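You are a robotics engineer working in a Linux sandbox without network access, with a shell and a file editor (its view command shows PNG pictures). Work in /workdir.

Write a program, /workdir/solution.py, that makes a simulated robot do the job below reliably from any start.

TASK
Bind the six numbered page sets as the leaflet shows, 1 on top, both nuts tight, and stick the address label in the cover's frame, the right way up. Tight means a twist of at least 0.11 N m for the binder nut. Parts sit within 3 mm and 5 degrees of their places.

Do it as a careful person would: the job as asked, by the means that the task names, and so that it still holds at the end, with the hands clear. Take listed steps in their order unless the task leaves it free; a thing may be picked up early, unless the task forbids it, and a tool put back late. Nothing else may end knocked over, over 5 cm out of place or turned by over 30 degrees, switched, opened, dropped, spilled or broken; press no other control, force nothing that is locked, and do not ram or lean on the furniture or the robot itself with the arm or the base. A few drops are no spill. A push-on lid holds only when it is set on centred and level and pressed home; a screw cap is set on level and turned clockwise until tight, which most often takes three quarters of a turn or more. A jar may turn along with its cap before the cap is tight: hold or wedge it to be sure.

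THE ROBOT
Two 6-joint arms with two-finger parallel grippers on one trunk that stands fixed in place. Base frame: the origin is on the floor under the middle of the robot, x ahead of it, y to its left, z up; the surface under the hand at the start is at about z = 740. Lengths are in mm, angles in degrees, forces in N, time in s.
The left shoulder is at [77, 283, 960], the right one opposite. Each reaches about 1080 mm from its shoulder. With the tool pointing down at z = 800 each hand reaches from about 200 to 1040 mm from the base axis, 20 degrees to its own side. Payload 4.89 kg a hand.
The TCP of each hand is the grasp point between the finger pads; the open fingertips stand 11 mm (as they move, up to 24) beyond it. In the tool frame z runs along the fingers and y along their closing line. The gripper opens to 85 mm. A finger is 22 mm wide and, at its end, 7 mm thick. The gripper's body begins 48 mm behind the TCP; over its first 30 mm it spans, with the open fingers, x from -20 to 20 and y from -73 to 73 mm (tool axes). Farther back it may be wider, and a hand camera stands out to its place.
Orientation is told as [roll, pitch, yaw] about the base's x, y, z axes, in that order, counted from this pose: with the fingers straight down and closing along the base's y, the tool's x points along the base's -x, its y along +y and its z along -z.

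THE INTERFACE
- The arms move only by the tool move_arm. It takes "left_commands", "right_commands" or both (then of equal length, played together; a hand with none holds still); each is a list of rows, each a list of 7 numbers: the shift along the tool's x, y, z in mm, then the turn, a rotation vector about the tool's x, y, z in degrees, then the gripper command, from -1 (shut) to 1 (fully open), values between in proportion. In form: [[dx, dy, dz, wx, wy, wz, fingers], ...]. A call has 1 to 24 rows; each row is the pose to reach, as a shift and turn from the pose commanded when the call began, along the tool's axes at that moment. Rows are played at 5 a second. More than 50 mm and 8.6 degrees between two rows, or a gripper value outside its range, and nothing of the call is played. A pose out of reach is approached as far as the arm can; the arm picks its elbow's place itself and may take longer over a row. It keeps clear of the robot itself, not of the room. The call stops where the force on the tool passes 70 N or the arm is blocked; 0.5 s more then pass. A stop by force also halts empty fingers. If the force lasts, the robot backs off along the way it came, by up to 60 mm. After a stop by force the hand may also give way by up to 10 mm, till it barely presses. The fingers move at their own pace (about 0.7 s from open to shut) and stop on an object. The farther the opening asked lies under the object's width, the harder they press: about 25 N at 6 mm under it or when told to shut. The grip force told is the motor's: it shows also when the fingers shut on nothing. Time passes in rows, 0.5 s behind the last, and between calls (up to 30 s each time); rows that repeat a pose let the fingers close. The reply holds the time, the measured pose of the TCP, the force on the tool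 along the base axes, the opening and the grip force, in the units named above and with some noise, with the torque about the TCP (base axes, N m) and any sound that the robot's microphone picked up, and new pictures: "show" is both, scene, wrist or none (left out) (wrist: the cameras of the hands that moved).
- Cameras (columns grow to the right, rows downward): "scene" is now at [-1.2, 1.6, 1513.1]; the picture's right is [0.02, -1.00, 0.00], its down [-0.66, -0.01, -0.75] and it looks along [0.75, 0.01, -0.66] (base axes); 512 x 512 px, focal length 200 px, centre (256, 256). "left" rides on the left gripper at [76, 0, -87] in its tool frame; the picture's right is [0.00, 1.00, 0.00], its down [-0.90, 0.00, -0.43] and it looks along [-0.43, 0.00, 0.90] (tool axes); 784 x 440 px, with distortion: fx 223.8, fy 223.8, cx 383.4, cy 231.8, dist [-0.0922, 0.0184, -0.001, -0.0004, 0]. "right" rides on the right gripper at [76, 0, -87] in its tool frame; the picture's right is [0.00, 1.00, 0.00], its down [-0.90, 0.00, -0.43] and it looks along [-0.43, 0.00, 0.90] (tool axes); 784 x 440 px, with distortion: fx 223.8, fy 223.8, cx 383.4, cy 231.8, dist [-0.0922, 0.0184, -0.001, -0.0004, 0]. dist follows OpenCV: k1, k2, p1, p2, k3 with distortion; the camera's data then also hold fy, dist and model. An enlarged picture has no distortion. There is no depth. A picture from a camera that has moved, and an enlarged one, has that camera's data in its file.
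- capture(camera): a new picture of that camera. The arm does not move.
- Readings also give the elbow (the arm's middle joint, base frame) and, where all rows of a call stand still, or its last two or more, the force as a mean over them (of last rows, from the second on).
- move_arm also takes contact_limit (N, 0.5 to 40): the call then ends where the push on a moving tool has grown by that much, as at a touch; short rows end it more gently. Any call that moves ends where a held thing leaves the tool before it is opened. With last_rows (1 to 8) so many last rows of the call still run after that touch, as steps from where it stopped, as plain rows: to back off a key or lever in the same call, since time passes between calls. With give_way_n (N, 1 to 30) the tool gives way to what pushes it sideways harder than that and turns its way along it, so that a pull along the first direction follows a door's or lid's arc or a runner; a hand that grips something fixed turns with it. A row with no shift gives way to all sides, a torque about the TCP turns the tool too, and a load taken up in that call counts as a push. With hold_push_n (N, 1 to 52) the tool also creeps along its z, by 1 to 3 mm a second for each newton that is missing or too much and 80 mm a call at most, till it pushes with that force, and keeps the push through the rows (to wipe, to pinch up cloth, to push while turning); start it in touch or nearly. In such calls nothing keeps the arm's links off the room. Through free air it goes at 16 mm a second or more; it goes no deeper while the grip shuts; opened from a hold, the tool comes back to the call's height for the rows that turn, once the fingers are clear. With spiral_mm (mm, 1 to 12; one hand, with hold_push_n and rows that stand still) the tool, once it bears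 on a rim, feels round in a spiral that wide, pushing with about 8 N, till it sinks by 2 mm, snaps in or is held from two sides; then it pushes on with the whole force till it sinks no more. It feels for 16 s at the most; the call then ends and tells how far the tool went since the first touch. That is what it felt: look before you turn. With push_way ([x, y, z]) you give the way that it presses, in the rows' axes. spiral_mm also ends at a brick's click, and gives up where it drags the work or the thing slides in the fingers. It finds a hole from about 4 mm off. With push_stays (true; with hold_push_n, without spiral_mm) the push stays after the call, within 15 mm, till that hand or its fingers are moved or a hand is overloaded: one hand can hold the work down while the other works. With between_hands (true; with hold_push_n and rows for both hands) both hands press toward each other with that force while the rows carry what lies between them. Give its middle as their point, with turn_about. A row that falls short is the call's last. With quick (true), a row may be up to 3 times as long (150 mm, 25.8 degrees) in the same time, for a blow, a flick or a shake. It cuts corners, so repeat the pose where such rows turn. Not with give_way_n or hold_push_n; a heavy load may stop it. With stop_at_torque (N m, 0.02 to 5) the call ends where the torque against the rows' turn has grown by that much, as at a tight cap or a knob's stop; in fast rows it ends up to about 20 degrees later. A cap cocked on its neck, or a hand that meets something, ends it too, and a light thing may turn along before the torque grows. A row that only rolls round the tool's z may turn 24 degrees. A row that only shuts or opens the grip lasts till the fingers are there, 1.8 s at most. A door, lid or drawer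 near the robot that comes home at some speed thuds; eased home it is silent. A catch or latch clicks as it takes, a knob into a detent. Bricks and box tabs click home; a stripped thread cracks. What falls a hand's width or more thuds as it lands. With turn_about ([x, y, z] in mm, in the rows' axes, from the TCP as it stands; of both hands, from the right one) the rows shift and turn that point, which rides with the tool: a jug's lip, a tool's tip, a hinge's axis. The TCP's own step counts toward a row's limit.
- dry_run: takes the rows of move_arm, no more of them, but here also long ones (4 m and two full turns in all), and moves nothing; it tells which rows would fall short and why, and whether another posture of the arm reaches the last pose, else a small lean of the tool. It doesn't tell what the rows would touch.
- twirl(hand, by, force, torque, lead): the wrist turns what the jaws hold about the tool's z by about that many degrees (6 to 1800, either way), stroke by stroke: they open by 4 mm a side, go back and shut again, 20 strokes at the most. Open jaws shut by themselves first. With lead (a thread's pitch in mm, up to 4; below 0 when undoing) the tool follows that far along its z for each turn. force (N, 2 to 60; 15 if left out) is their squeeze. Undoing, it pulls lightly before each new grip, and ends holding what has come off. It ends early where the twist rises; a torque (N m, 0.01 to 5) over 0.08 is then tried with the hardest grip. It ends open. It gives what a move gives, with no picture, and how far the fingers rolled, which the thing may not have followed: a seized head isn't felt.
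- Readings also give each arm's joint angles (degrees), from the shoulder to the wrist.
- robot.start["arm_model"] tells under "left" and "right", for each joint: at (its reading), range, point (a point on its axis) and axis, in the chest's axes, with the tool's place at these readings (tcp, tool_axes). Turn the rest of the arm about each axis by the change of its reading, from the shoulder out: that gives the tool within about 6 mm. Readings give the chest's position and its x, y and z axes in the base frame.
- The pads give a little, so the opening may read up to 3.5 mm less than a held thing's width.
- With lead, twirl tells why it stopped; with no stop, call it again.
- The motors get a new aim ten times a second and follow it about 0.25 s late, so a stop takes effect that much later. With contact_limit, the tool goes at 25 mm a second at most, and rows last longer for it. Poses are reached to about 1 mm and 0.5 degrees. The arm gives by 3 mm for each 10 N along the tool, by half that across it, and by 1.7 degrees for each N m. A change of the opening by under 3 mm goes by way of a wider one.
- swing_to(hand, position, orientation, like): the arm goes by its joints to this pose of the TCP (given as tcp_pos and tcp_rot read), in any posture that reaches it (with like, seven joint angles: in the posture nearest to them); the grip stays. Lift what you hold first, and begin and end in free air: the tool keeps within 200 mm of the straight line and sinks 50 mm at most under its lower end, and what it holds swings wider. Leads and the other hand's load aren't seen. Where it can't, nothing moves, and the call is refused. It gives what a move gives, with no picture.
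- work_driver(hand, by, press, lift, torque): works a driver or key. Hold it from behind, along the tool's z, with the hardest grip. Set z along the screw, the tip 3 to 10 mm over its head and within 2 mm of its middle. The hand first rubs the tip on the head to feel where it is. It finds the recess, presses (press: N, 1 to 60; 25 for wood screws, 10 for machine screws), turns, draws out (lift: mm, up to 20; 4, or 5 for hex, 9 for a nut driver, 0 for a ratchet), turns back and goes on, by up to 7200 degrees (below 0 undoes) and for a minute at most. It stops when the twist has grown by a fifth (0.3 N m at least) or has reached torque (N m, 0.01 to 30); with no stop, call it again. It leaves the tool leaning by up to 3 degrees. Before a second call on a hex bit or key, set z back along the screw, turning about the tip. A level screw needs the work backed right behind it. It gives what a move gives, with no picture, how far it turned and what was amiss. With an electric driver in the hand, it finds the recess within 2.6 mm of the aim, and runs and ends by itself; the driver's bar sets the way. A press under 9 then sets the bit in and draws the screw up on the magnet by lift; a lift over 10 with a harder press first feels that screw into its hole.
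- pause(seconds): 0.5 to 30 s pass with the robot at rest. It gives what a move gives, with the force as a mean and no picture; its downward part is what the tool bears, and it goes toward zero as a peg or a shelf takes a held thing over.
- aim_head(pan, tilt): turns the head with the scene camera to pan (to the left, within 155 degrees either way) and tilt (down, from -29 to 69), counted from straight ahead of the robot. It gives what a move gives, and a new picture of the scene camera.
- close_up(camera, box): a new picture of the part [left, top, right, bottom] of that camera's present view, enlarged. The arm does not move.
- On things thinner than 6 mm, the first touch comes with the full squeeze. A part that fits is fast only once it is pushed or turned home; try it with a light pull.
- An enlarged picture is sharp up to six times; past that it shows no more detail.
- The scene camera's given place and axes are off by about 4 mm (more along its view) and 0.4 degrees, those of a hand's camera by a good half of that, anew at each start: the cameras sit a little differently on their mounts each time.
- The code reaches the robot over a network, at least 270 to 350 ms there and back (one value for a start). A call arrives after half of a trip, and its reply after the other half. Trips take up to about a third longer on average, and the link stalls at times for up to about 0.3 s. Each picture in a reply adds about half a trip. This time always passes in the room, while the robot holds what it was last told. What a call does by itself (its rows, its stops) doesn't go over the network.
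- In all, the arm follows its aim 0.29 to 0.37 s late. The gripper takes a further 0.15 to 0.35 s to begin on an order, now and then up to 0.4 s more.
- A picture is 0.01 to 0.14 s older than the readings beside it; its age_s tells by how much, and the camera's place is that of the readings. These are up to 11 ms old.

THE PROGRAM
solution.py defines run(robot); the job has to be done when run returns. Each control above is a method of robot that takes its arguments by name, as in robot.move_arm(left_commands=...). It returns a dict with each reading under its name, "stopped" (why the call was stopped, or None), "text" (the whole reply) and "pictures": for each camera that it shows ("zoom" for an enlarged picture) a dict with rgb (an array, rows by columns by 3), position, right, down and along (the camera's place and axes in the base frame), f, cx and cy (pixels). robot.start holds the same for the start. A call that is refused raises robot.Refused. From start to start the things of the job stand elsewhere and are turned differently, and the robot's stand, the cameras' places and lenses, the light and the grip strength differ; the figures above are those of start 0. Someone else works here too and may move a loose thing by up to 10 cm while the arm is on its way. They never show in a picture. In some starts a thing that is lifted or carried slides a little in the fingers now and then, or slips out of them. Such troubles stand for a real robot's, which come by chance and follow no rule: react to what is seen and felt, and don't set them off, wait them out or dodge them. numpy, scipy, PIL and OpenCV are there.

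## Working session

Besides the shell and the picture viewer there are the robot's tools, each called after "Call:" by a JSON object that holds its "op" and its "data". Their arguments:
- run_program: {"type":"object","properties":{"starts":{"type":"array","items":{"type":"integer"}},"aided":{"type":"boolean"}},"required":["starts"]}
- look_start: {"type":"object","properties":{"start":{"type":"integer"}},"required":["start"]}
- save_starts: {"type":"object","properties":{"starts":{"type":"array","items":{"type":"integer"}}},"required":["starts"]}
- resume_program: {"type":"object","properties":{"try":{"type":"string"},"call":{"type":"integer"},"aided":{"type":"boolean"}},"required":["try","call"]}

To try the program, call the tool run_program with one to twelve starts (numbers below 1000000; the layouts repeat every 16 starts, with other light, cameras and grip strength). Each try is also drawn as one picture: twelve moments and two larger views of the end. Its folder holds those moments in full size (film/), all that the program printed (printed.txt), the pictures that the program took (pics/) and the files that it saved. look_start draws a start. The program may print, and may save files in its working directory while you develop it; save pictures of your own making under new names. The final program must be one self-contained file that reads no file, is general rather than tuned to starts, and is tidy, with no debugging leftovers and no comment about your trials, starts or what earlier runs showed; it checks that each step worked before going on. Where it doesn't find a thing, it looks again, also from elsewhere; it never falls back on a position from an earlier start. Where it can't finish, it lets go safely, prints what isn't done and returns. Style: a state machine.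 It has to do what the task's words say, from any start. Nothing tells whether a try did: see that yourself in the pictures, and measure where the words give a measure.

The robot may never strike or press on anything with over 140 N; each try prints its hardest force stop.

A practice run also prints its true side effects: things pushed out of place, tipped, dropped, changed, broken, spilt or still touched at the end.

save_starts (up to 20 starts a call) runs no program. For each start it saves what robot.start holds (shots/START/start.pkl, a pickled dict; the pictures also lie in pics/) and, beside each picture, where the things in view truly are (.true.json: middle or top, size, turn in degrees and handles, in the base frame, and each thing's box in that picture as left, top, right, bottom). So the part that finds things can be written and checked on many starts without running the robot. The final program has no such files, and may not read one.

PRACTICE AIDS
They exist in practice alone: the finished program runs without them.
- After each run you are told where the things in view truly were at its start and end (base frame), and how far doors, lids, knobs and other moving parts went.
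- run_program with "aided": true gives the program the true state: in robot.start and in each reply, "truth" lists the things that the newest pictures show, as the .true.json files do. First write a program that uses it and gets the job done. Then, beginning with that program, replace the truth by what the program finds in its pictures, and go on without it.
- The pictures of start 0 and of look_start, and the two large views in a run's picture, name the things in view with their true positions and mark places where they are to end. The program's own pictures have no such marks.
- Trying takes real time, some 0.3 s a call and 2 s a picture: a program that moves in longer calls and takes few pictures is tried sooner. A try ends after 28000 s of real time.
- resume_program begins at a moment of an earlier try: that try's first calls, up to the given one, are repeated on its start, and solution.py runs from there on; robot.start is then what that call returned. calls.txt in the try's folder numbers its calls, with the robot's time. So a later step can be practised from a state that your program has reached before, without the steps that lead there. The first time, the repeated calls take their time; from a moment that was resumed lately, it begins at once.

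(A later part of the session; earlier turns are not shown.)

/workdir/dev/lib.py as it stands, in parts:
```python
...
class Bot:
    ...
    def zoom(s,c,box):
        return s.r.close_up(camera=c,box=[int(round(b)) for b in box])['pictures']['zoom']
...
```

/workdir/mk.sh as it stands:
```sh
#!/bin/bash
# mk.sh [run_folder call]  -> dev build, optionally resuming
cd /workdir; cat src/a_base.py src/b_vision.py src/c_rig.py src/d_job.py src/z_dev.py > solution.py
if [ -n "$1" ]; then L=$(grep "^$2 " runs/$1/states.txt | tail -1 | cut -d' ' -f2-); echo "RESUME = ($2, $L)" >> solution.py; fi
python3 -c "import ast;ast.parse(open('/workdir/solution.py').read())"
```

Call:
{"op": "run_program", "data": {"starts": [250,251,252,253,254,255,256,257,258,259,260,261], "aided": false}}

```text
start 250: the program ran to its end; ended at 567 s after 298 calls; force stops 0; side effects: none; picture: runs/052_start250/film.png
truly, at the start (base frame, mm): red page set middle [755.0, 90.0, 839.0], turned -90.0 degrees; orange page set middle [857.0, 90.0, 851.0], turned -90.0 degrees; yellow page set middle [687.0, 90.0, 831.0], turned -90.0 degrees; green page set middle [823.0, 90.0, 847.0], turned -90.0 degrees; blue page set middle [721.0, 90.0, 835.0], turned -90.0 degrees; purple page set middle [789.0, 90.0, 843.0], turned -90.0 degrees; front cover middle [891.0, 90.0, 846.0], turned -90.0 degrees; address label middle [743.0, -595.0, 815.0], turned -75.0 degrees; clamp bar middle [931.0, -78.0, 744.0], turned 104.0 degrees; binder nut middle [843.0, -450.0, 746.0], turned -95.0 degrees; binder nut middle [765.0, -377.0, 746.0], turned 75.0 degrees; post binder middle [810.0, -200.0, 818.0], turned -90.0 degrees; label feeder middle [790.0, -582.0, 777.0],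 turned -75.0 degrees
truly, at the end (base frame, mm): red page set middle [795.0, -201.0, 816.0], turned -90.0 degrees; orange page set middle [795.0, -200.0, 814.0], turned -90.0 degrees; yellow page set middle [795.0, -200.0, 811.0], turned -90.0 degrees; green page set middle [794.0, -202.0, 809.0], turned -90.0 degrees; blue page set middle [794.0, -202.0, 807.0], turned -90.0 degrees; purple page set middle [795.0, -201.0, 804.0], turned -90.0 degrees; front cover middle [804.0, -201.0, 818.0], turned -90.0 degrees; address label middle [743.0, -595.0, 815.0], turned -75.0 degrees; clamp bar middle [866.0, -202.0, 824.0], turned -90.0 degrees; binder nut middle [830.0, -260.0, 830.0], turned -78.0 degrees; binder nut middle [765.0, -377.0, 746.0], turned 75.0 degrees
pick_sheet: stopped in row 7 (left hand): the held thing left the tool; the commanded pose is now the measured one
The part has slipped out of the fingers.
turn_nut: the nut is not between the fingers
turn_nut: the nut is not between the fingers
turn_nut: the nut is not between the fingers
turn_nut: the nut is not between the fingers
recover: stopped in row 3 (right hand): the held thing left the tool; the commanded pose is now the measured one
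turn_nut: the nut is not between the fingers
Not done: nut, tightening, label

start 251: the program ran to its end; ended at 1286 s after 660 calls; force stops 0; side effects: none; picture: runs/052_start251/film.png
truly, at the start (base frame, mm): red page set middle [805.0, 240.0, 839.0], turned -90.0 degrees; orange page set middle [907.0, 240.0, 851.0], turned -90.0 degrees; yellow page set middle [737.0, 240.0, 831.0], turned -90.0 degrees; green page set middle [873.0, 240.0, 847.0], turned -90.0 degrees; blue page set middle [771.0, 240.0, 835.0], turned -90.0 degrees; purple page set middle [839.0, 240.0, 843.0], turned -90.0 degrees; front cover middle [941.0, 240.0, 846.0], turned -90.0 degrees; address label middle [751.0, -423.0, 815.0], turned -68.0 degrees; clamp bar middle [940.0, -258.0, 744.0], turned -20.0 degrees; binder nut middle [722.0, -149.0, 746.0], turned -34.0 degrees; binder nut middle [788.0, -271.0, 746.0], turned 89.0 degrees; post binder middle [860.0, -50.0, 818.0], turned -90.0 degrees
truly, at the end (base frame, mm): red page set middle [851.0, -50.0, 816.0], turned -91.0 degrees; orange page set middle [851.0, -50.0, 814.0], turned -91.0 degrees; yellow page set middle [851.0, -50.0, 811.0], turned -91.0 degrees; green page set middle [851.0, -50.0, 809.0], turned -91.0 degrees; blue page set middle [851.0, -50.0, 807.0], turned -91.0 degrees; purple page set middle [851.0, -50.0, 804.0], turned -91.0 degrees; front cover middle [859.0, -50.0, 818.0], turned -91.0 degrees; address label middle [843.0, -50.0, 819.0], turned -91.0 degrees; clamp bar middle [921.0, -52.0, 824.0], turned 88.0 degrees; binder nut middle [920.0, -91.0, 834.0], turned -127.0 degrees; binder nut middle [922.0, -11.0, 834.0], turned 29.0 degrees
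pick_sheet: stopped in row 7 (left hand): the held thing left the tool; the commanded pose is now the measured one
The part has slipped out of the fingers.
The binder is bound and labelled.

start 252: the program ran to its end; ended at 1326 s after 671 calls; force stops 0; side effects: none; picture: runs/052_start252/film.png
truly, at the start (base frame, mm): red page set middle [755.0, 340.0, 839.0], turned -90.0 degrees; orange page set middle [857.0, 340.0, 851.0], turned -90.0 degrees; yellow page set middle [687.0, 340.0, 831.0], turned -90.0 degrees; green page set middle [823.0, 340.0, 847.0], turned -90.0 degrees; blue page set middle [721.0, 340.0, 835.0], turned -90.0 degrees; purple page set middle [789.0, 340.0, 843.0], turned -90.0 degrees; front cover middle [891.0, 340.0, 846.0], turned -90.0 degrees; address label middle [876.0, -253.0, 815.0], turned -89.0 degrees; clamp bar middle [752.0, -115.0, 744.0], turned 1.0 degrees; binder nut middle [832.0, -223.0, 746.0], turned 29.0 degrees; binder nut middle [715.0, -287.0, 746.0], turned 124.0 degrees; post binder middle [810.0, 50.0, 818.0], turned -90.0 degrees
truly, at the end (base frame, mm): red page set middle [800.0, 50.0, 816.0], turned -91.0 degrees; orange page set middle [801.0, 49.0, 814.0], turned -91.0 degrees; yellow page set middle [801.0, 51.0, 811.0], turned -91.0 degrees; green page set middle [801.0, 51.0, 809.0], turned -91.0 degrees; blue page set middle [801.0, 51.0, 807.0], turned -91.0 degrees; purple page set middle [801.0, 50.0, 804.0], turned -91.0 degrees; front cover middle [809.0, 49.0, 818.0], turned -91.0 degrees; address label middle [793.0, 49.0, 819.0], turned -90.0 degrees; clamp bar middle [871.0, 49.0, 824.0], turned 89.0 degrees; binder nut middle [872.0,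 89.0, 834.0], turned -29.0 degrees; binder nut middle [871.0, 9.0, 834.0], turned 56.0 degrees
The binder is bound and labelled.

start 253: the program ran to its end; ended at 1230 s after 621 calls; force stops 0; side effects: none; picture: runs/052_start253/film.png
truly, at the start (base frame, mm): red page set middle [755.0, 290.0, 839.0], turned -90.0 degrees; orange page set middle [857.0, 290.0, 851.0], turned -90.0 degrees; yellow page set middle [687.0, 290.0, 831.0], turned -90.0 degrees; green page set middle [823.0, 290.0, 847.0], turned -90.0 degrees; blue page set middle [721.0, 290.0, 835.0], turned -90.0 degrees; purple page set middle [789.0, 290.0, 843.0], turned -90.0 degrees; front cover middle [891.0, 290.0, 846.0], turned -90.0 degrees; address label middle [786.0, -387.0, 815.0], turned -98.0 degrees; clamp bar middle [656.0, -106.0, 744.0], turned -123.0 degrees; binder nut middle [846.0, -174.0, 746.0], turned -74.0 degrees; binder nut middle [850.0, -261.0, 746.0], turned -40.0 degrees; post binder middle [810.0, 0.0, 818.0], turned -90.0 degrees
truly, at the end (base frame, mm): red page set middle [803.0, 1.0, 816.0], turned -90.0 degrees; orange page set middle [803.0, 1.0, 814.0], turned -90.0 degrees; yellow page set middle [803.0, 0.0, 811.0], turned -90.0 degrees; green page set middle [803.0, 0.0, 809.0], turned -90.0 degrees; blue page set middle [803.0, 0.0, 807.0], turned -90.0 degrees; purple page set middle [803.0, 1.0, 804.0], turned -90.0 degrees; front cover middle [811.0, 0.0, 818.0], turned -90.0 degrees; address label middle [796.0, -1.0, 819.0], turned -89.0 degrees; clamp bar middle [873.0, 0.0, 824.0], turned -90.0 degrees; binder nut middle [874.0, 40.0, 834.0], turned -161.0 degrees; binder nut middle [873.0, -40.0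, 834.0], turned -112.0 degrees
pick_nut: the nut is not between the fingers
The binder is bound and labelled.

start 254: the program ran to its end; ended at 1161 s after 568 calls; force stops 0; side effects: none; picture: runs/052_start254/film.png
truly, at the start (base frame, mm): red page set middle [805.0, 190.0, 839.0], turned -90.0 degrees; orange page set middle [907.0, 190.0, 851.0], turned -90.0 degrees; yellow page set middle [737.0, 190.0, 831.0], turned -90.0 degrees; green page set middle [873.0, 190.0, 847.0], turned -90.0 degrees; blue page set middle [771.0, 190.0, 835.0], turned -90.0 degrees; purple page set middle [839.0, 190.0, 843.0], turned -90.0 degrees; front cover middle [941.0, 190.0, 846.0], turned -90.0 degrees; address label middle [724.0, -498.0, 815.0], turned -78.0 degrees; clamp bar middle [945.0, -340.0, 744.0], turned 67.0 degrees; binder nut middle [702.0, -345.0, 746.0], turned 89.0 degrees; binder nut middle [806.0, -264.0, 746.0], turned -93.0 degrees; label feeder middle [771.0, -488.0, 777.0], turned -78.0 degrees; post binder middle [860.0, -100.0, 818.0], turned -90.0 degrees
truly, at the end (base frame, mm): red page set middle [851.0, -101.0, 816.0], turned -91.0 degrees; orange page set middle [851.0, -99.0, 814.0], turned -91.0 degrees; yellow page set middle [851.0, -101.0, 811.0], turned -91.0 degrees; green page set middle [851.0, -99.0, 809.0], turned -91.0 degrees; blue page set middle [851.0, -99.0, 807.0], turned -91.0 degrees; purple page set middle [851.0, -100.0, 804.0], turned -91.0 degrees; front cover middle [859.0, -100.0, 818.0], turned -91.0 degrees; address label middle [844.0, -99.0, 819.0], turned -92.0 degrees; clamp bar middle [921.0, -101.0, 824.0], turned 89.0 degrees; binder nut middle [921.0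, -141.0, 834.0], turned 17.0 degrees; binder nut middle [922.0, -61.0, 834.0], turned 164.0 degrees
The binder is bound and labelled.

start 255: the program ran to its end; ended at 1224 s after 620 calls; force stops 0; side effects: none; picture: runs/052_start255/film.png
truly, at the start (base frame, mm): red page set middle [755.0, 190.0, 839.0], turned -90.0 degrees; orange page set middle [857.0, 190.0, 851.0], turned -90.0 degrees; yellow page set middle [687.0, 190.0, 831.0], turned -90.0 degrees; green page set middle [823.0, 190.0, 847.0], turned -90.0 degrees; blue page set middle [721.0, 190.0, 835.0], turned -90.0 degrees; purple page set middle [789.0, 190.0, 843.0], turned -90.0 degrees; front cover middle [891.0, 190.0, 846.0], turned -90.0 degrees; address label middle [846.0, -418.0, 815.0], turned -75.0 degrees; clamp bar middle [707.0, -574.0, 744.0], turned -107.0 degrees; binder nut middle [771.0, -440.0, 746.0], turned -177.0 degrees; binder nut middle [771.0, -379.0, 746.0], turned 120.0 degrees; post binder middle [810.0, -100.0, 818.0], turned -90.0 degrees
truly, at the end (base frame, mm): red page set middle [803.0, -99.0, 816.0], turned -90.0 degrees; orange page set middle [802.0, -99.0, 814.0], turned -90.0 degrees; yellow page set middle [802.0, -99.0, 811.0], turned -90.0 degrees; green page set middle [802.0, -99.0, 809.0], turned -90.0 degrees; blue page set middle [802.0, -99.0, 807.0], turned -90.0 degrees; purple page set middle [801.0, -99.0, 804.0], turned -90.0 degrees; front cover middle [810.0, -100.0, 818.0], turned -90.0 degrees; address label middle [795.0, -101.0, 819.0], turned -91.0 degrees; clamp bar middle [873.0, -100.0, 824.0], turned -90.0 degrees; binder nut middle [873.0, -140.0, 834.0], turned 122.0 degrees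; binder nut middle [873.0, -60.0, 834.0], turned 53.0 degrees
The binder is bound and labelled.

start 256: the program ran to its end; ended at 1205 s after 626 calls; force stops 0; side effects: none; picture: runs/052_start256/film.png
truly, at the start (base frame, mm): red page set middle [755.0, 290.0, 839.0], turned -90.0 degrees; orange page set middle [857.0, 290.0, 851.0], turned -90.0 degrees; yellow page set middle [687.0, 290.0, 831.0], turned -90.0 degrees; green page set middle [823.0, 290.0, 847.0], turned -90.0 degrees; blue page set middle [721.0, 290.0, 835.0], turned -90.0 degrees; purple page set middle [789.0, 290.0, 843.0], turned -90.0 degrees; front cover middle [891.0, 290.0, 846.0], turned -90.0 degrees; address label middle [882.0, -410.0, 815.0], turned -88.0 degrees; clamp bar middle [695.0, -38.0, 744.0], turned -96.0 degrees; binder nut middle [956.0, -254.0, 746.0], turned -116.0 degrees; binder nut middle [714.0, -234.0, 746.0], turned 123.0 degrees; post binder middle [810.0, 0.0, 818.0], turned -90.0 degrees
truly, at the end (base frame, mm): red page set middle [803.0, 0.0, 816.0], turned -90.0 degrees; orange page set middle [803.0, 0.0, 814.0], turned -90.0 degrees; yellow page set middle [802.0, 1.0, 811.0], turned -90.0 degrees; green page set middle [803.0, 1.0, 809.0], turned -90.0 degrees; blue page set middle [803.0, 1.0, 807.0], turned -90.0 degrees; purple page set middle [802.0, 1.0, 804.0], turned -90.0 degrees; front cover middle [812.0, 0.0, 818.0], turned -90.0 degrees; address label middle [796.0, 0.0, 819.0], turned -89.0 degrees; clamp bar middle [873.0, 1.0, 824.0], turned -90.0 degrees; binder nut middle [874.0, 40.0, 834.0], turned -174.0 degrees; binder nut middle [873.0, -40.0, 834.0], turned 57.0 degrees
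The binder is bound and labelled.

start 257: the program ran to its end; ended at 602 s after 301 calls; force stops 0; side effects: none; picture: runs/052_start257/film.png
truly, at the start (base frame, mm): red page set middle [805.0, 390.0, 839.0], turned -90.0 degrees; orange page set middle [907.0, 390.0, 851.0], turned -90.0 degrees; yellow page set middle [737.0, 390.0, 831.0], turned -90.0 degrees; green page set middle [873.0, 390.0, 847.0], turned -90.0 degrees; blue page set middle [771.0, 390.0, 835.0], turned -90.0 degrees; purple page set middle [839.0, 390.0, 843.0], turned -90.0 degrees; front cover middle [941.0, 390.0, 846.0], turned -90.0 degrees; address label middle [835.0, -320.0, 815.0], turned -69.0 degrees; clamp bar middle [1001.0, 57.0, 744.0], turned 109.0 degrees; binder nut middle [751.0, -171.0, 746.0], turned -49.0 degrees; binder nut middle [740.0, -16.0, 746.0], turned -126.0 degrees; post binder middle [860.0, 100.0, 818.0], turned -90.0 degrees
truly, at the end (base frame, mm): red page set middle [851.0, 100.0, 816.0], turned -90.0 degrees; orange page set middle [851.0, 100.0, 814.0], turned -90.0 degrees; yellow page set middle [851.0, 100.0, 811.0], turned -90.0 degrees; green page set middle [850.0, 100.0, 809.0], turned -90.0 degrees; blue page set middle [851.0, 99.0, 807.0], turned -90.0 degrees; purple page set middle [851.0, 99.0, 804.0], turned -90.0 degrees; front cover middle [860.0, 99.0, 818.0], turned -90.0 degrees; address label middle [835.0, -320.0, 815.0], turned -69.0 degrees; clamp bar middle [1001.0, 57.0, 744.0], turned 109.0 degrees; binder nut middle [751.0, -171.0, 746.0], turned -49.0 degrees; binder nut middle [740.0, -16.0, 746.0], turned -126.0 degrees
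pick_bar: the clamp bar is out of reach
pick_bar: the clamp bar is out of reach
pick_bar: the clamp bar is out of reach
pick_bar: the clamp bar is out of reach
pick_bar: the clamp bar is out of reach
pick_bar: the clamp bar is out of reach
Not done: clamp bar, nut, nut, label

start 258: the program ran to its end; ended at 1244 s after 613 calls; force stops 0; side effects: none; picture: runs/052_start258/film.png
truly, at the start (base frame, mm): red page set middle [755.0, 340.0, 839.0], turned -90.0 degrees; orange page set middle [857.0, 340.0, 851.0], turned -90.0 degrees; yellow page set middle [687.0, 340.0, 831.0], turned -90.0 degrees; green page set middle [823.0, 340.0, 847.0], turned -90.0 degrees; blue page set middle [721.0, 340.0, 835.0], turned -90.0 degrees; purple page set middle [789.0, 340.0, 843.0], turned -90.0 degrees; front cover middle [891.0, 340.0, 846.0], turned -90.0 degrees; address label middle [855.0, -332.0, 815.0], turned -94.0 degrees; clamp bar middle [688.0, 8.0, 744.0], turned -98.0 degrees; binder nut middle [933.0, -111.0, 746.0], turned -97.0 degrees; binder nut middle [792.0, -148.0, 746.0], turned 69.0 degrees; post binder middle [810.0, 50.0, 818.0], turned -90.0 degrees
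truly, at the end (base frame, mm): red page set middle [802.0, 52.0, 816.0], turned -90.0 degrees; orange page set middle [803.0, 50.0, 814.0], turned -90.0 degrees; yellow page set middle [803.0, 50.0, 811.0], turned -90.0 degrees; green page set middle [803.0, 50.0, 809.0], turned -90.0 degrees; blue page set middle [803.0, 50.0, 807.0], turned -90.0 degrees; purple page set middle [803.0, 51.0, 804.0], turned -90.0 degrees; front cover middle [811.0, 52.0, 818.0], turned -90.0 degrees; address label middle [795.0, 51.0, 819.0], turned -90.0 degrees; clamp bar middle [873.0, 52.0, 824.0], turned -90.0 degrees; binder nut middle [874.0, 91.0, 834.0], turned 157.0 degrees; binder nut middle [874.0, 11.0, 834.0], turned -12.0 degrees
The binder is bound and labelled.

start 259: the program ran to its end; ended at 1248 s after 647 calls; force stops 0; side effects: none; picture: runs/052_start259/film.png
truly, at the start (base frame, mm): red page set middle [755.0, 290.0, 839.0], turned -90.0 degrees; orange page set middle [857.0, 290.0, 851.0], turned -90.0 degrees; yellow page set middle [687.0, 290.0, 831.0], turned -90.0 degrees; green page set middle [823.0, 290.0, 847.0], turned -90.0 degrees; blue page set middle [721.0, 290.0, 835.0], turned -90.0 degrees; purple page set middle [789.0, 290.0, 843.0], turned -90.0 degrees; front cover middle [891.0, 290.0, 846.0], turned -90.0 degrees; address label middle [869.0, -389.0, 815.0], turned -84.0 degrees; clamp bar middle [921.0, -261.0, 744.0], turned -22.0 degrees; binder nut middle [721.0, -178.0, 746.0], turned 172.0 degrees; binder nut middle [789.0, -243.0, 746.0], turned 129.0 degrees; post binder middle [810.0, 0.0, 818.0], turned -90.0 degrees
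truly, at the end (base frame, mm): red page set middle [801.0, 0.0, 816.0], turned -91.0 degrees; orange page set middle [801.0, 0.0, 814.0], turned -91.0 degrees; yellow page set middle [801.0, 0.0, 811.0], turned -91.0 degrees; green page set middle [802.0, 0.0, 809.0], turned -91.0 degrees; blue page set middle [801.0, 0.0, 807.0], turned -91.0 degrees; purple page set middle [801.0, 0.0, 804.0], turned -91.0 degrees; front cover middle [810.0, 1.0, 818.0], turned -91.0 degrees; address label middle [795.0, 0.0, 819.0], turned -91.0 degrees; clamp bar middle [871.0, -1.0, 824.0], turned 89.0 degrees; binder nut middle [872.0, 39.0, 834.0], turned 109.0 degrees; binder nut middle [871.0, -41.0, 834.0], turned 47.0 degrees
pick_nut: the nut has been moved
The binder is bound and labelled.

start 260: the program ran to its end; ended at 1294 s after 632 calls; force stops 0; side effects: none; picture: runs/052_start260/film.png
truly, at the start (base frame, mm): red page set middle [755.0, 290.0, 839.0], turned -90.0 degrees; orange page set middle [857.0, 290.0, 851.0], turned -90.0 degrees; yellow page set middle [687.0, 290.0, 831.0], turned -90.0 degrees; green page set middle [823.0, 290.0, 847.0], turned -90.0 degrees; blue page set middle [721.0, 290.0, 835.0], turned -90.0 degrees; purple page set middle [789.0, 290.0, 843.0], turned -90.0 degrees; front cover middle [891.0, 290.0, 846.0], turned -90.0 degrees; address label middle [872.0, -302.0, 815.0], turned -59.0 degrees; clamp bar middle [772.0, -367.0, 744.0], turned -105.0 degrees; binder nut middle [679.0, -270.0, 746.0], turned 58.0 degrees; binder nut middle [678.0, -109.0, 746.0], turned 84.0 degrees; post binder middle [810.0, 0.0, 818.0], turned -90.0 degrees; label feeder middle [914.0, -277.0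, 777.0], turned -59.0 degrees
truly, at the end (base frame, mm): red page set middle [800.0, 1.0, 816.0], turned -92.0 degrees; orange page set middle [800.0, 1.0, 814.0], turned -92.0 degrees; yellow page set middle [799.0, 1.0, 811.0], turned -92.0 degrees; green page set middle [800.0, 0.0, 809.0], turned -92.0 degrees; blue page set middle [800.0, 1.0, 807.0], turned -92.0 degrees; purple page set middle [800.0, 1.0, 804.0], turned -92.0 degrees; front cover middle [809.0, 0.0, 818.0], turned -92.0 degrees; address label middle [793.0, -1.0, 819.0], turned -92.0 degrees; clamp bar middle [870.0, -2.0, 824.0], turned -92.0 degrees; binder nut middle [869.0, -42.0, 834.0], turned -15.0 degrees; binder nut middle [871.0, 38.0, 834.0], turned 13.0 degrees
set_nut: stopped in row 1 (right hand): the held thing left the tool; the commanded pose is now the measured one
The part has slipped out of the fingers.
The binder is bound and labelled.

start 261: the program ran to its end; ended at 1171 s after 604 calls; force stops 0; side effects: none; picture: runs/052_start261/film.png
truly, at the start (base frame, mm): red page set middle [755.0, 290.0, 839.0], turned -90.0 degrees; orange page set middle [857.0, 290.0, 851.0], turned -90.0 degrees; yellow page set middle [687.0, 290.0, 831.0], turned -90.0 degrees; green page set middle [823.0, 290.0, 847.0], turned -90.0 degrees; blue page set middle [721.0, 290.0, 835.0], turned -90.0 degrees; purple page set middle [789.0, 290.0, 843.0], turned -90.0 degrees; front cover middle [891.0, 290.0, 846.0], turned -90.0 degrees; address label middle [889.0, -350.0, 815.0], turned -112.0 degrees; clamp bar middle [840.0, -222.0, 744.0], turned -5.0 degrees; binder nut middle [714.0, -103.0, 746.0], turned -109.0 degrees; binder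 nut middle [653.0, -236.0, 746.0], turned 125.0 degrees; post binder middle [810.0, 0.0, 818.0], turned -90.0 degrees
truly, at the end (base frame, mm): red page set middle [803.0, 1.0, 816.0], turned -90.0 degrees; orange page set middle [803.0, 1.0, 814.0], turned -90.0 degrees; yellow page set middle [803.0, 1.0, 811.0], turned -90.0 degrees; green page set middle [803.0, 1.0, 809.0], turned -90.0 degrees; blue page set middle [803.0, 1.0, 807.0], turned -90.0 degrees; purple page set middle [803.0, 1.0, 804.0], turned -90.0 degrees; front cover middle [811.0, -1.0, 818.0], turned -90.0 degrees; address label middle [794.0, 0.0, 819.0], turned -91.0 degrees; clamp bar middle [874.0, -1.0, 824.0], turned 90.0 degrees; binder nut middle [873.0, -40.0, 834.0], turned 169.0 degrees; binder nut middle [874.0, 40.0, 834.0], turned 55.0 degrees
The binder is bound and labelled.
```

```bash
cd /workdir; ls runs/052_start250 runs/052_start250/pics | tail -32; tail -75 runs/052_start250/calls.txt | cut -c1-200
```

```text
245_zoom.json
245_zoom.png
251_zoom.json
251_zoom.png
259_zoom.json
259_zoom.png
267_zoom.json
267_zoom.png
269_zoom.json
269_zoom.png
270_zoom.json
270_zoom.png
271_zoom.json
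271_zoom.png
272_zoom.json
272_zoom.png
273_zoom.json
273_zoom.png
274_zoom.json
274_zoom.png
275_zoom.json
275_zoom.png
276_zoom.json
276_zoom.png
279_zoom.json
279_zoom.png
284_zoom.json
284_zoom.png
295_zoom.json
295_zoom.png
306_zoom.json
306_zoom.png
224 438.6 s move_arm
225 440.4 s move_arm
226 441.8 s move_arm
227 443.1 s pause
228 443.4 s close_up
229 447.2 s move_arm
230 447.5 s close_up
231 447.9 s close_up
232 448.4 s close_up
233 448.9 s close_up
234 449.5 s close_up
235 450.0 s close_up
236 450.4 s close_up
237 450.9 s close_up
238 456.0 s move_arm
239 457.3 s pause
240 457.6 s close_up
241 463.2 s move_arm
242 464.8 s move_arm
243 466.1 s pause
244 466.3 s close_up
245 467.7 s move_arm
246 469.6 s move_arm
247 471.3 s move_arm
248 473.8 s move_arm
249 476.0 s move_arm
250 477.8 s move_arm
251 480.1 s move_arm
252 481.4 s move_arm
253 482.8 s move_arm
254 484.1 s pause
255 484.4 s close_up
256 485.8 s move_arm
257 487.0 s move_arm
258 488.3 s move_arm
259 489.4 s move_arm
260 490.7 s move_arm
261 492.9 s move_arm
262 494.9 s move_arm
263 496.3 s move_arm
264 497.6 s pause
265 497.9 s close_up
266 501.9 s move_arm
267 503.0 s move_arm
268 505.2 s move_arm
269 507.2 s move_arm
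270 509.0 s pause
271 511.6 s move_arm
272 513.7 s move_arm
273 514.9 s move_arm
274 517.1 s move_arm
275 519.0 s move_arm
276 520.9 s pause
277 523.4 s move_arm
278 525.5 s move_arm
279 526.7 s move_arm
280 528.9 s move_arm
281 531.1 s move_arm
282 532.9 s pause
283 535.7 s move_arm
284 537.8 s move_arm
285 539.0 s move_arm
286 541.2 s move_arm
287 543.0 s move_arm
288 544.8 s pause
289 546.1 s move_arm
290 547.9 s pause
291 550.5 s move_arm
292 552.0 s move_arm
293 553.1 s move_arm
294 555.3 s move_arm
295 557.5 s move_arm
296 559.3 s move_arm
297 562.1 s move_arm
298 566.4 s move_arm
```

View /workdir/runs/052_start250/film.png

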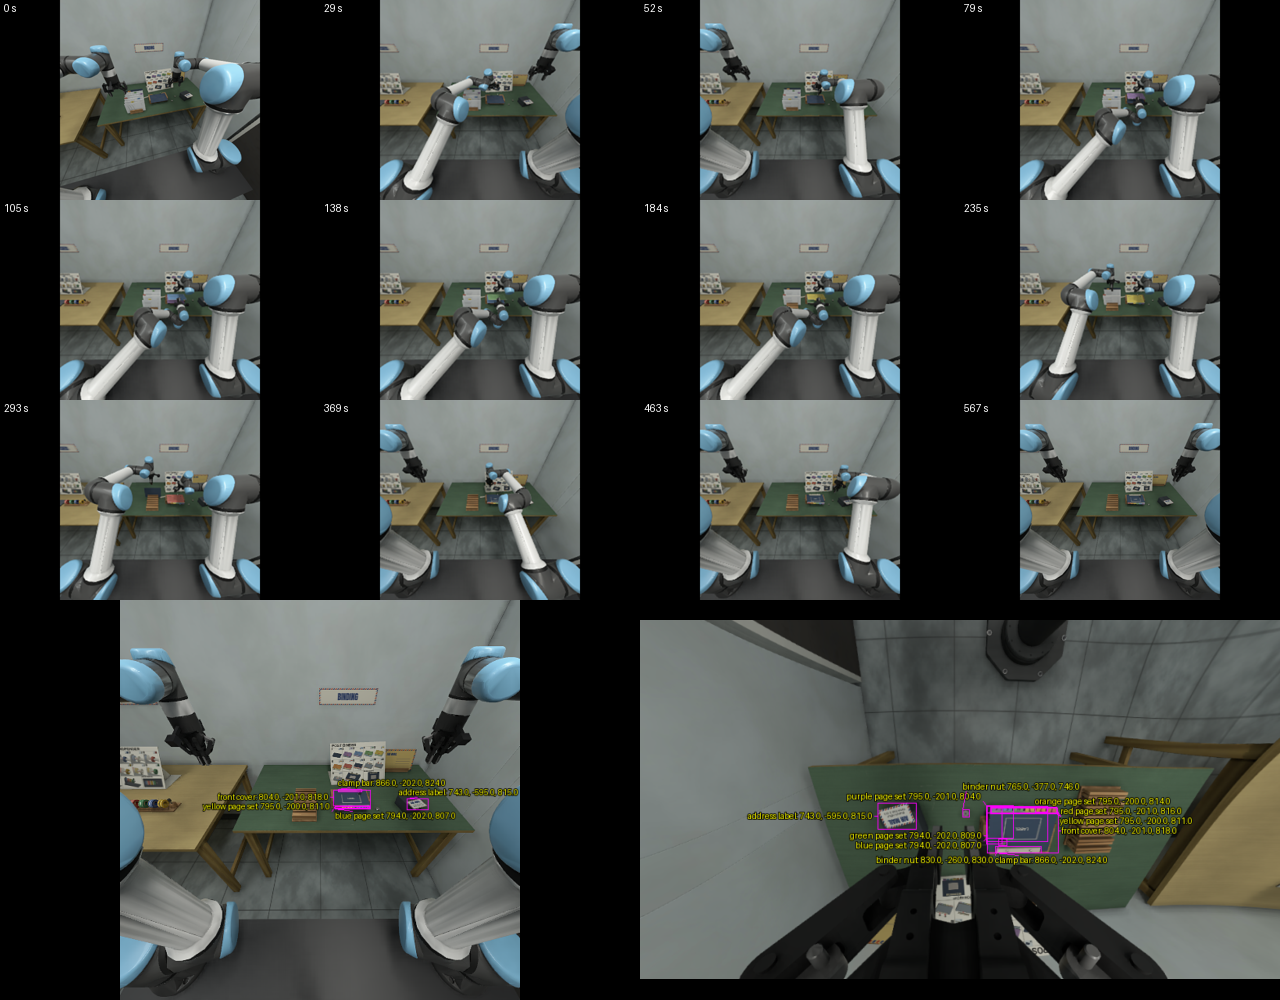

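```bash
cd /workdir; cat dev/mont.py; python3 - <<'EOF'
from PIL import Image
import glob
fs=sorted(glob.glob('/workdir/runs/052_start250/pics/*zoom.png'))
sel=[fs[-13],fs[-12],fs[-4],fs[-3],fs[-2],fs[-1]]
print(sel)
ims=[Image.open(f).convert('RGB').resize((784,440)) for f in sel]
M=Image.new('RGB',(1568,1320))
for i,im in enumerate(ims): M.paste(im,(784*(i%2),440*(i//2)))
M.save('/tmp/m.png')
EOF
```

```text
import sys
from PIL import Image, ImageDraw
def mont(files,out,cols=2,scale=1.0,rot=0):
    ims=[Image.open(f).convert('RGB').rotate(rot,expand=True) for f in files]
    ims=[i.resize((int(i.width*scale),int(i.height*scale)),Image.LANCZOS) for i in ims]
    w=max(i.width for i in ims);h=max(i.height for i in ims)
    rows=(len(ims)+cols-1)//cols
    W=Image.new('RGB',(w*cols,h*rows))
    for k,i in enumerate(ims):
        ImageDraw.Draw(i).text((3,3),'/'.join(files[k].split('/')[-3::2]),fill=(255,255,0))
        W.paste(i,((k%cols)*w,(k//cols)*h))
    W.save(out)
if __name__=='__main__':
    sc=sys.argv[3].split(',')
    mont(sys.argv[4:],sys.argv[1],int(sys.argv[2]),float(sc[0]),int(sc[1]) if len(sc)>1 else 0)
['/workdir/runs/052_start250/pics/267_zoom.png', '/workdir/runs/052_start250/pics/269_zoom.png', '/workdir/runs/052_start250/pics/279_zoom.png', '/workdir/runs/052_start250/pics/284_zoom.png', '/workdir/runs/052_start250/pics/295_zoom.png', '/workdir/runs/052_start250/pics/306_zoom.png']
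```

View /tmp/m.png

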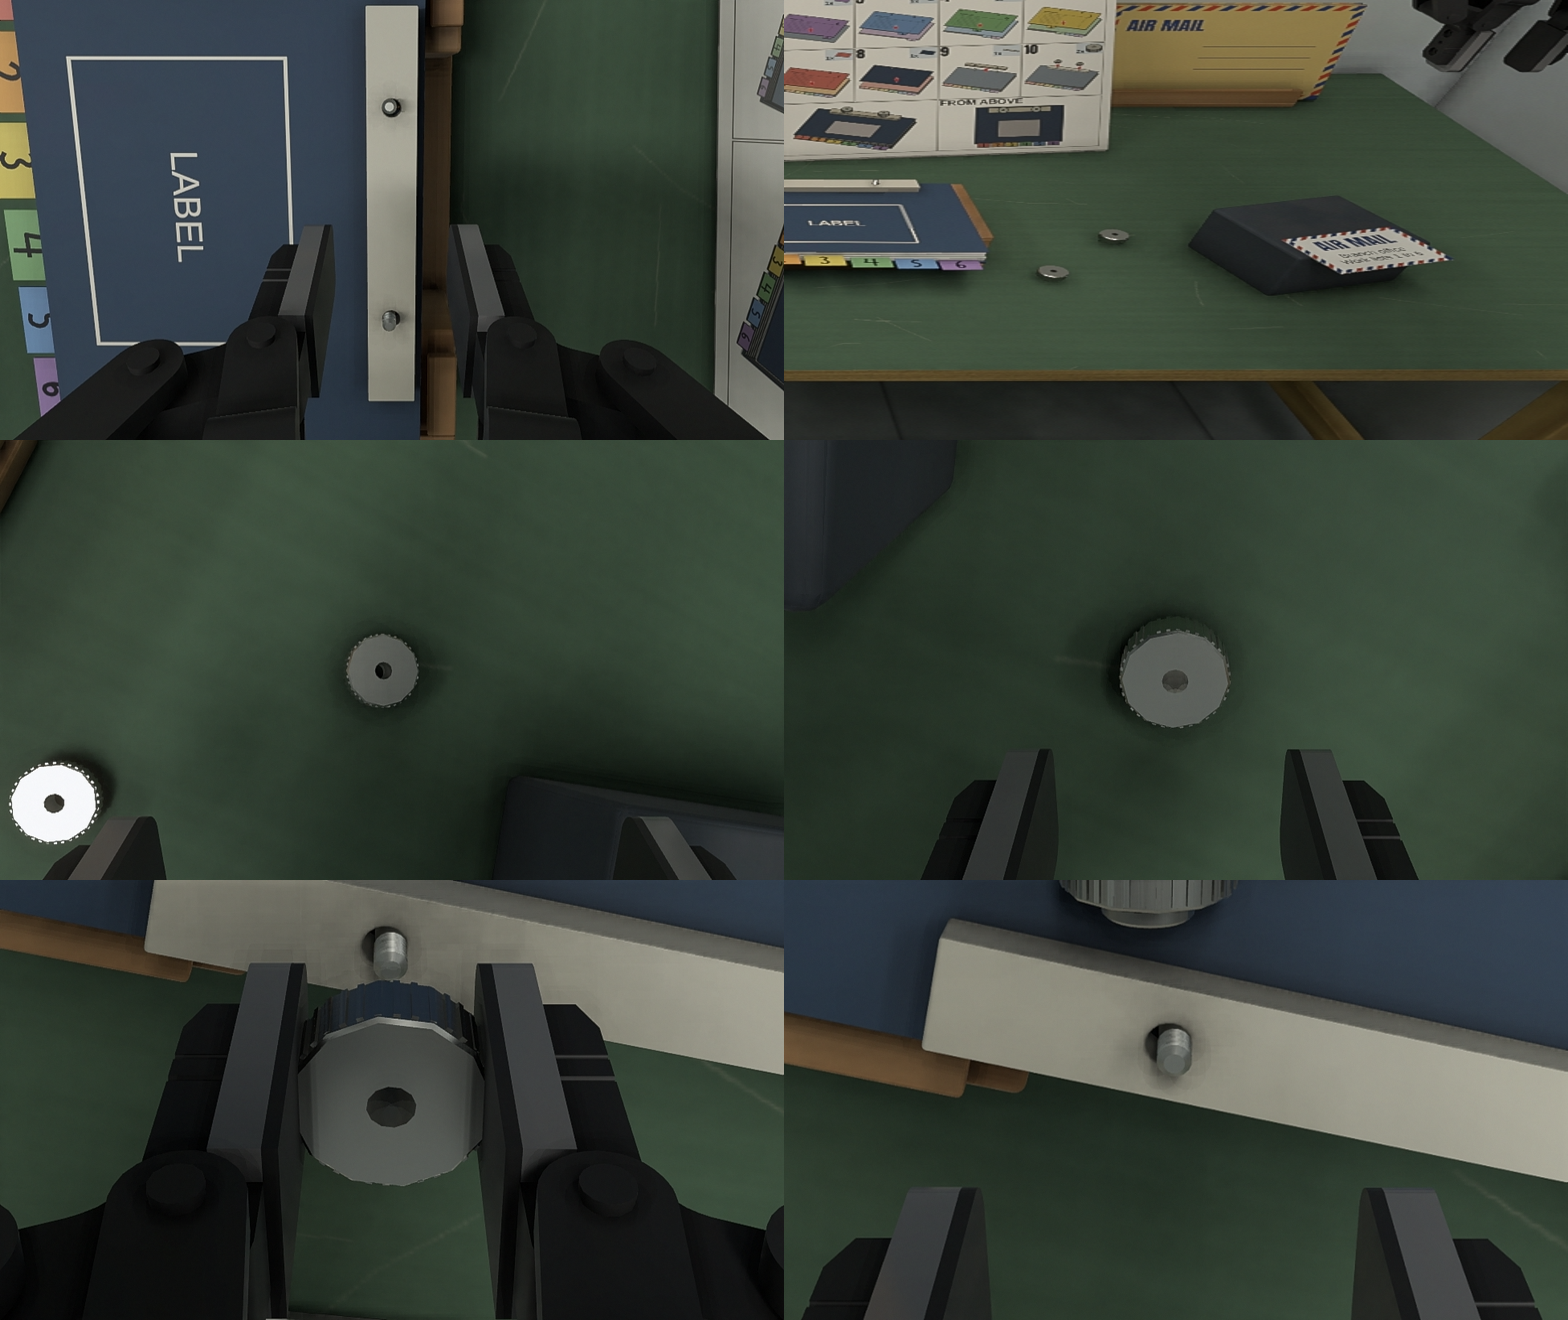

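```bash
cd /workdir; cp solution.py dev/final_052.py; ./mk.sh; sed -n 60,140p dev/mock.py; cat dev/truth.py
```

```text
def run1(n):
    global find_nut,find,find_holes,find_post_tips,find_rack,fit_mount
    lab,nuts,bar,B,lf=L[n]; m=Mock(n); j=m.job=Job(m)
    def find(pic,shape,plane,reach,angles=(0,),count=1):
        z=plane.p[2]
        if shape is BINDER: return [Hit(1,level(*B,z))]
        if shape is LEAFLET: return [Hit(1,level(lf[0],lf[1],740,lf[2]+90)@level(-96))]
        if shape is BAR and count>1: return [Hit(2,level(bar[0],bar[1],z,bar[2]).moved(m.drag))]
        if shape is NUT and count>1: return [Hit(2,level(*m.righted.get(len(j.turned),nuts[len(j.turned)]),z))]
        if shape is NUT and reach==50: return [Hit(0,plane)]
        if shape is LABEL and count>1: return [Hit(2,level(lab[0],lab[1],z,lab[2]+90))]
        return [Hit(2,plane)]
    TILT=int(os.environ.get('TILT',0)); m.righted={}
    def find_nut(pic,top):
        return (0 if len(j.turned) in m.righted else TILT), top
    _pr=j.plan_rolls
    def plan_rolls():
        r=_pr(); m.righted[len(j.turned)]=r[0].p[:2]; return r
    j.plan_rolls=plan_rolls
    find_holes=lambda pic,plane,*a:plane
    find_post_tips=lambda pic,posts,*a:[posts.at(0,-40,0),posts.at(0,40,0)]
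    find_rack=lambda *a:(level(B[0]-120,B[1]+290,800),[3,1,4,0,5,2,6])
    fit_mount=lambda s,p:(level(),p)
    t=time.time(); j.run()
    print(n,m.drag,'t',round(m.t),'calls',m.calls,'looks',m.looks,'cpu',round(time.time()-t),m.worst)
if __name__=='__main__':
    for n in map(int,sys.argv[1:]) if sys.argv[1:] else range(16): run1(n)
import glob
# layout: label, nuts, bar, binder, leaflet
L={0:((882,-410,-88),[(714,-234),(956,-254)],(695,-38,-96),(810,0),(1083,18,-91)),
1:((835,-320,-69),[(740,-15),(751,-170)],(1001,58,109),(860,100),(1165,26,-88)),
2:((855,-332,-94),[(792,-148),(933,-111)],(688,8,-98),(810,50),(1117,-16,-80)),
3:((869,-389,-84),[(721,-178),(788,-243)],(921,-261,-22),(810,0),(1085,50,-90)),
4:((872,-302,-59),[(678,-109),(679,-270)],(772,-367,-105),(810,0),(1156,87,-79)),
5:((889,-350,-112),[(653,-236),(714,-103)],(840,-222,-5),(810,0),(1137,75,-71)),
6:((810,-345,-94),[(826,-108),(849,-242)],(864,-174,7),(810,50),(1105,98,-106)),
7:((771,-290,-98),[(726,-78),(778,-123)],(705,33,58),(810,50),(1032,-91,-96)),
8:((851,-256,-104),[(722,-109),(889,-136)],(683,-249,-51),(810,50),(1099,-66,-87)),
9:((874,-375,-105),[(752,-391),(816,-231)],(712,-232,72),(810,0),(1115,-70,-109)),
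10:((743,-595,-75),[(765,-377),(843,-450)],(931,-78,104),(810,-200),(1147,-293,-85)),
11:((751,-423,-68),[(722,-148),(788,-271)],(940,-258,-20),(860,-50),(1203,7,-101)),
12:((876,-253,-89),[(715,-287),(832,-223)],(752,-115,1),(810,50),(1054,141,-90)),
13:((786,-387,-98),[(846,-174),(850,-261)],(656,-106,-123),(810,0),(1092,68,-85)),
14:((724,-498,-78),[(702,-345),(807,-263)],(945,-340,67),(860,-100),(1165,-19,-70)),
15:((847,-417,-75),[(771,-440),(771,-378)],(707,-574,-107),(810,-100),(1118,-41,-109))}
SURV={int(d.split('start')[1])%16:sorted(glob.glob(d+'/pics/*zoom.png')) for d in glob.glob('/workdir/runs/024_*')+glob.glob('/workdir/runs/025_*')}
```

Call:
{"op": "run_program", "data": {"starts": [250,257], "aided": true}}

```text
start 250: the program ran to its end; ended at 1367 s after 698 calls; force stops 0; side effects: none; picture: runs/053_start250/film.png
truly, at the start (base frame, mm): red page set middle [755.0, 90.0, 839.0], turned -90.0 degrees; orange page set middle [857.0, 90.0, 851.0], turned -90.0 degrees; yellow page set middle [687.0, 90.0, 831.0], turned -90.0 degrees; green page set middle [823.0, 90.0, 847.0], turned -90.0 degrees; blue page set middle [721.0, 90.0, 835.0], turned -90.0 degrees; purple page set middle [789.0, 90.0, 843.0], turned -90.0 degrees; front cover middle [891.0, 90.0, 846.0], turned -90.0 degrees; address label middle [743.0, -595.0, 815.0], turned -75.0 degrees; clamp bar middle [931.0, -78.0, 744.0], turned 104.0 degrees; binder nut middle [843.0, -450.0, 746.0], turned -95.0 degrees; binder nut middle [765.0, -377.0, 746.0], turned 75.0 degrees; post binder middle [810.0, -200.0, 818.0], turned -90.0 degrees; label feeder middle [790.0, -582.0, 777.0], turned -75.0 degrees
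truly, at the end (base frame, mm): red page set middle [803.0, -199.0, 816.0], turned -90.0 degrees; orange page set middle [803.0, -199.0, 814.0], turned -90.0 degrees; yellow page set middle [803.0, -200.0, 811.0], turned -90.0 degrees; green page set middle [803.0, -199.0, 809.0], turned -90.0 degrees; blue page set middle [803.0, -200.0, 807.0], turned -90.0 degrees; purple page set middle [803.0, -200.0, 804.0], turned -90.0 degrees; front cover middle [812.0, -200.0, 818.0], turned -90.0 degrees; address label middle [797.0, -199.0, 819.0], turned -90.0 degrees; clamp bar middle [873.0, -200.0, 824.0], turned 90.0 degrees; binder nut middle [873.0, -160.0, 834.0], turned 36.0 degrees; binder nut middle [873.0, -240.0, 834.0], turned 6.0 degrees
pick_sheet: stopped in row 8 (left hand): the held thing left the tool; the commanded pose is now the measured one
The part has slipped out of the fingers.
set_nut: stopped in row 1 (right hand): the held thing left the tool; the commanded pose is now the measured one
The part has slipped out of the fingers.
The binder is bound and labelled.

start 257: the program ran to its end; ended at 602 s after 304 calls; force stops 0; side effects: none; picture: runs/053_start257/film.png
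truly, at the start (base frame, mm): red page set middle [805.0, 390.0, 839.0], turned -90.0 degrees; orange page set middle [907.0, 390.0, 851.0], turned -90.0 degrees; yellow page set middle [737.0, 390.0, 831.0], turned -90.0 degrees; green page set middle [873.0, 390.0, 847.0], turned -90.0 degrees; blue page set middle [771.0, 390.0, 835.0], turned -90.0 degrees; purple page set middle [839.0, 390.0, 843.0], turned -90.0 degrees; front cover middle [941.0, 390.0, 846.0], turned -90.0 degrees; address label middle [835.0, -320.0, 815.0], turned -69.0 degrees; clamp bar middle [1001.0, 57.0, 744.0], turned 109.0 degrees; binder nut middle [751.0, -171.0, 746.0], turned -49.0 degrees; binder nut middle [740.0, -16.0, 746.0], turned -126.0 degrees; post binder middle [860.0, 100.0, 818.0], turned -90.0 degrees
truly, at the end (base frame, mm): red page set middle [850.0, 100.0, 816.0], turned -89.0 degrees; orange page set middle [850.0, 100.0, 814.0], turned -89.0 degrees; yellow page set middle [850.0, 100.0, 811.0], turned -89.0 degrees; green page set middle [850.0, 100.0, 809.0], turned -89.0 degrees; blue page set middle [850.0, 101.0, 807.0], turned -89.0 degrees; purple page set middle [850.0, 101.0, 804.0], turned -89.0 degrees; front cover middle [858.0, 101.0, 818.0], turned -89.0 degrees; address label middle [835.0, -320.0, 815.0], turned -69.0 degrees; clamp bar middle [1001.0, 57.0, 744.0], turned 109.0 degrees; binder nut middle [751.0, -171.0, 746.0], turned -49.0 degrees; binder nut middle [740.0, -16.0, 746.0], turned -126.0 degrees
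pick_bar: the clamp bar is out of reach
pick_bar: the clamp bar is out of reach
pick_bar: the clamp bar is out of reach
pick_bar: the clamp bar is out of reach
pick_bar: the clamp bar is out of reach
pick_bar: the clamp bar is out of reach
Not done: clamp bar, nut, nut, label
```

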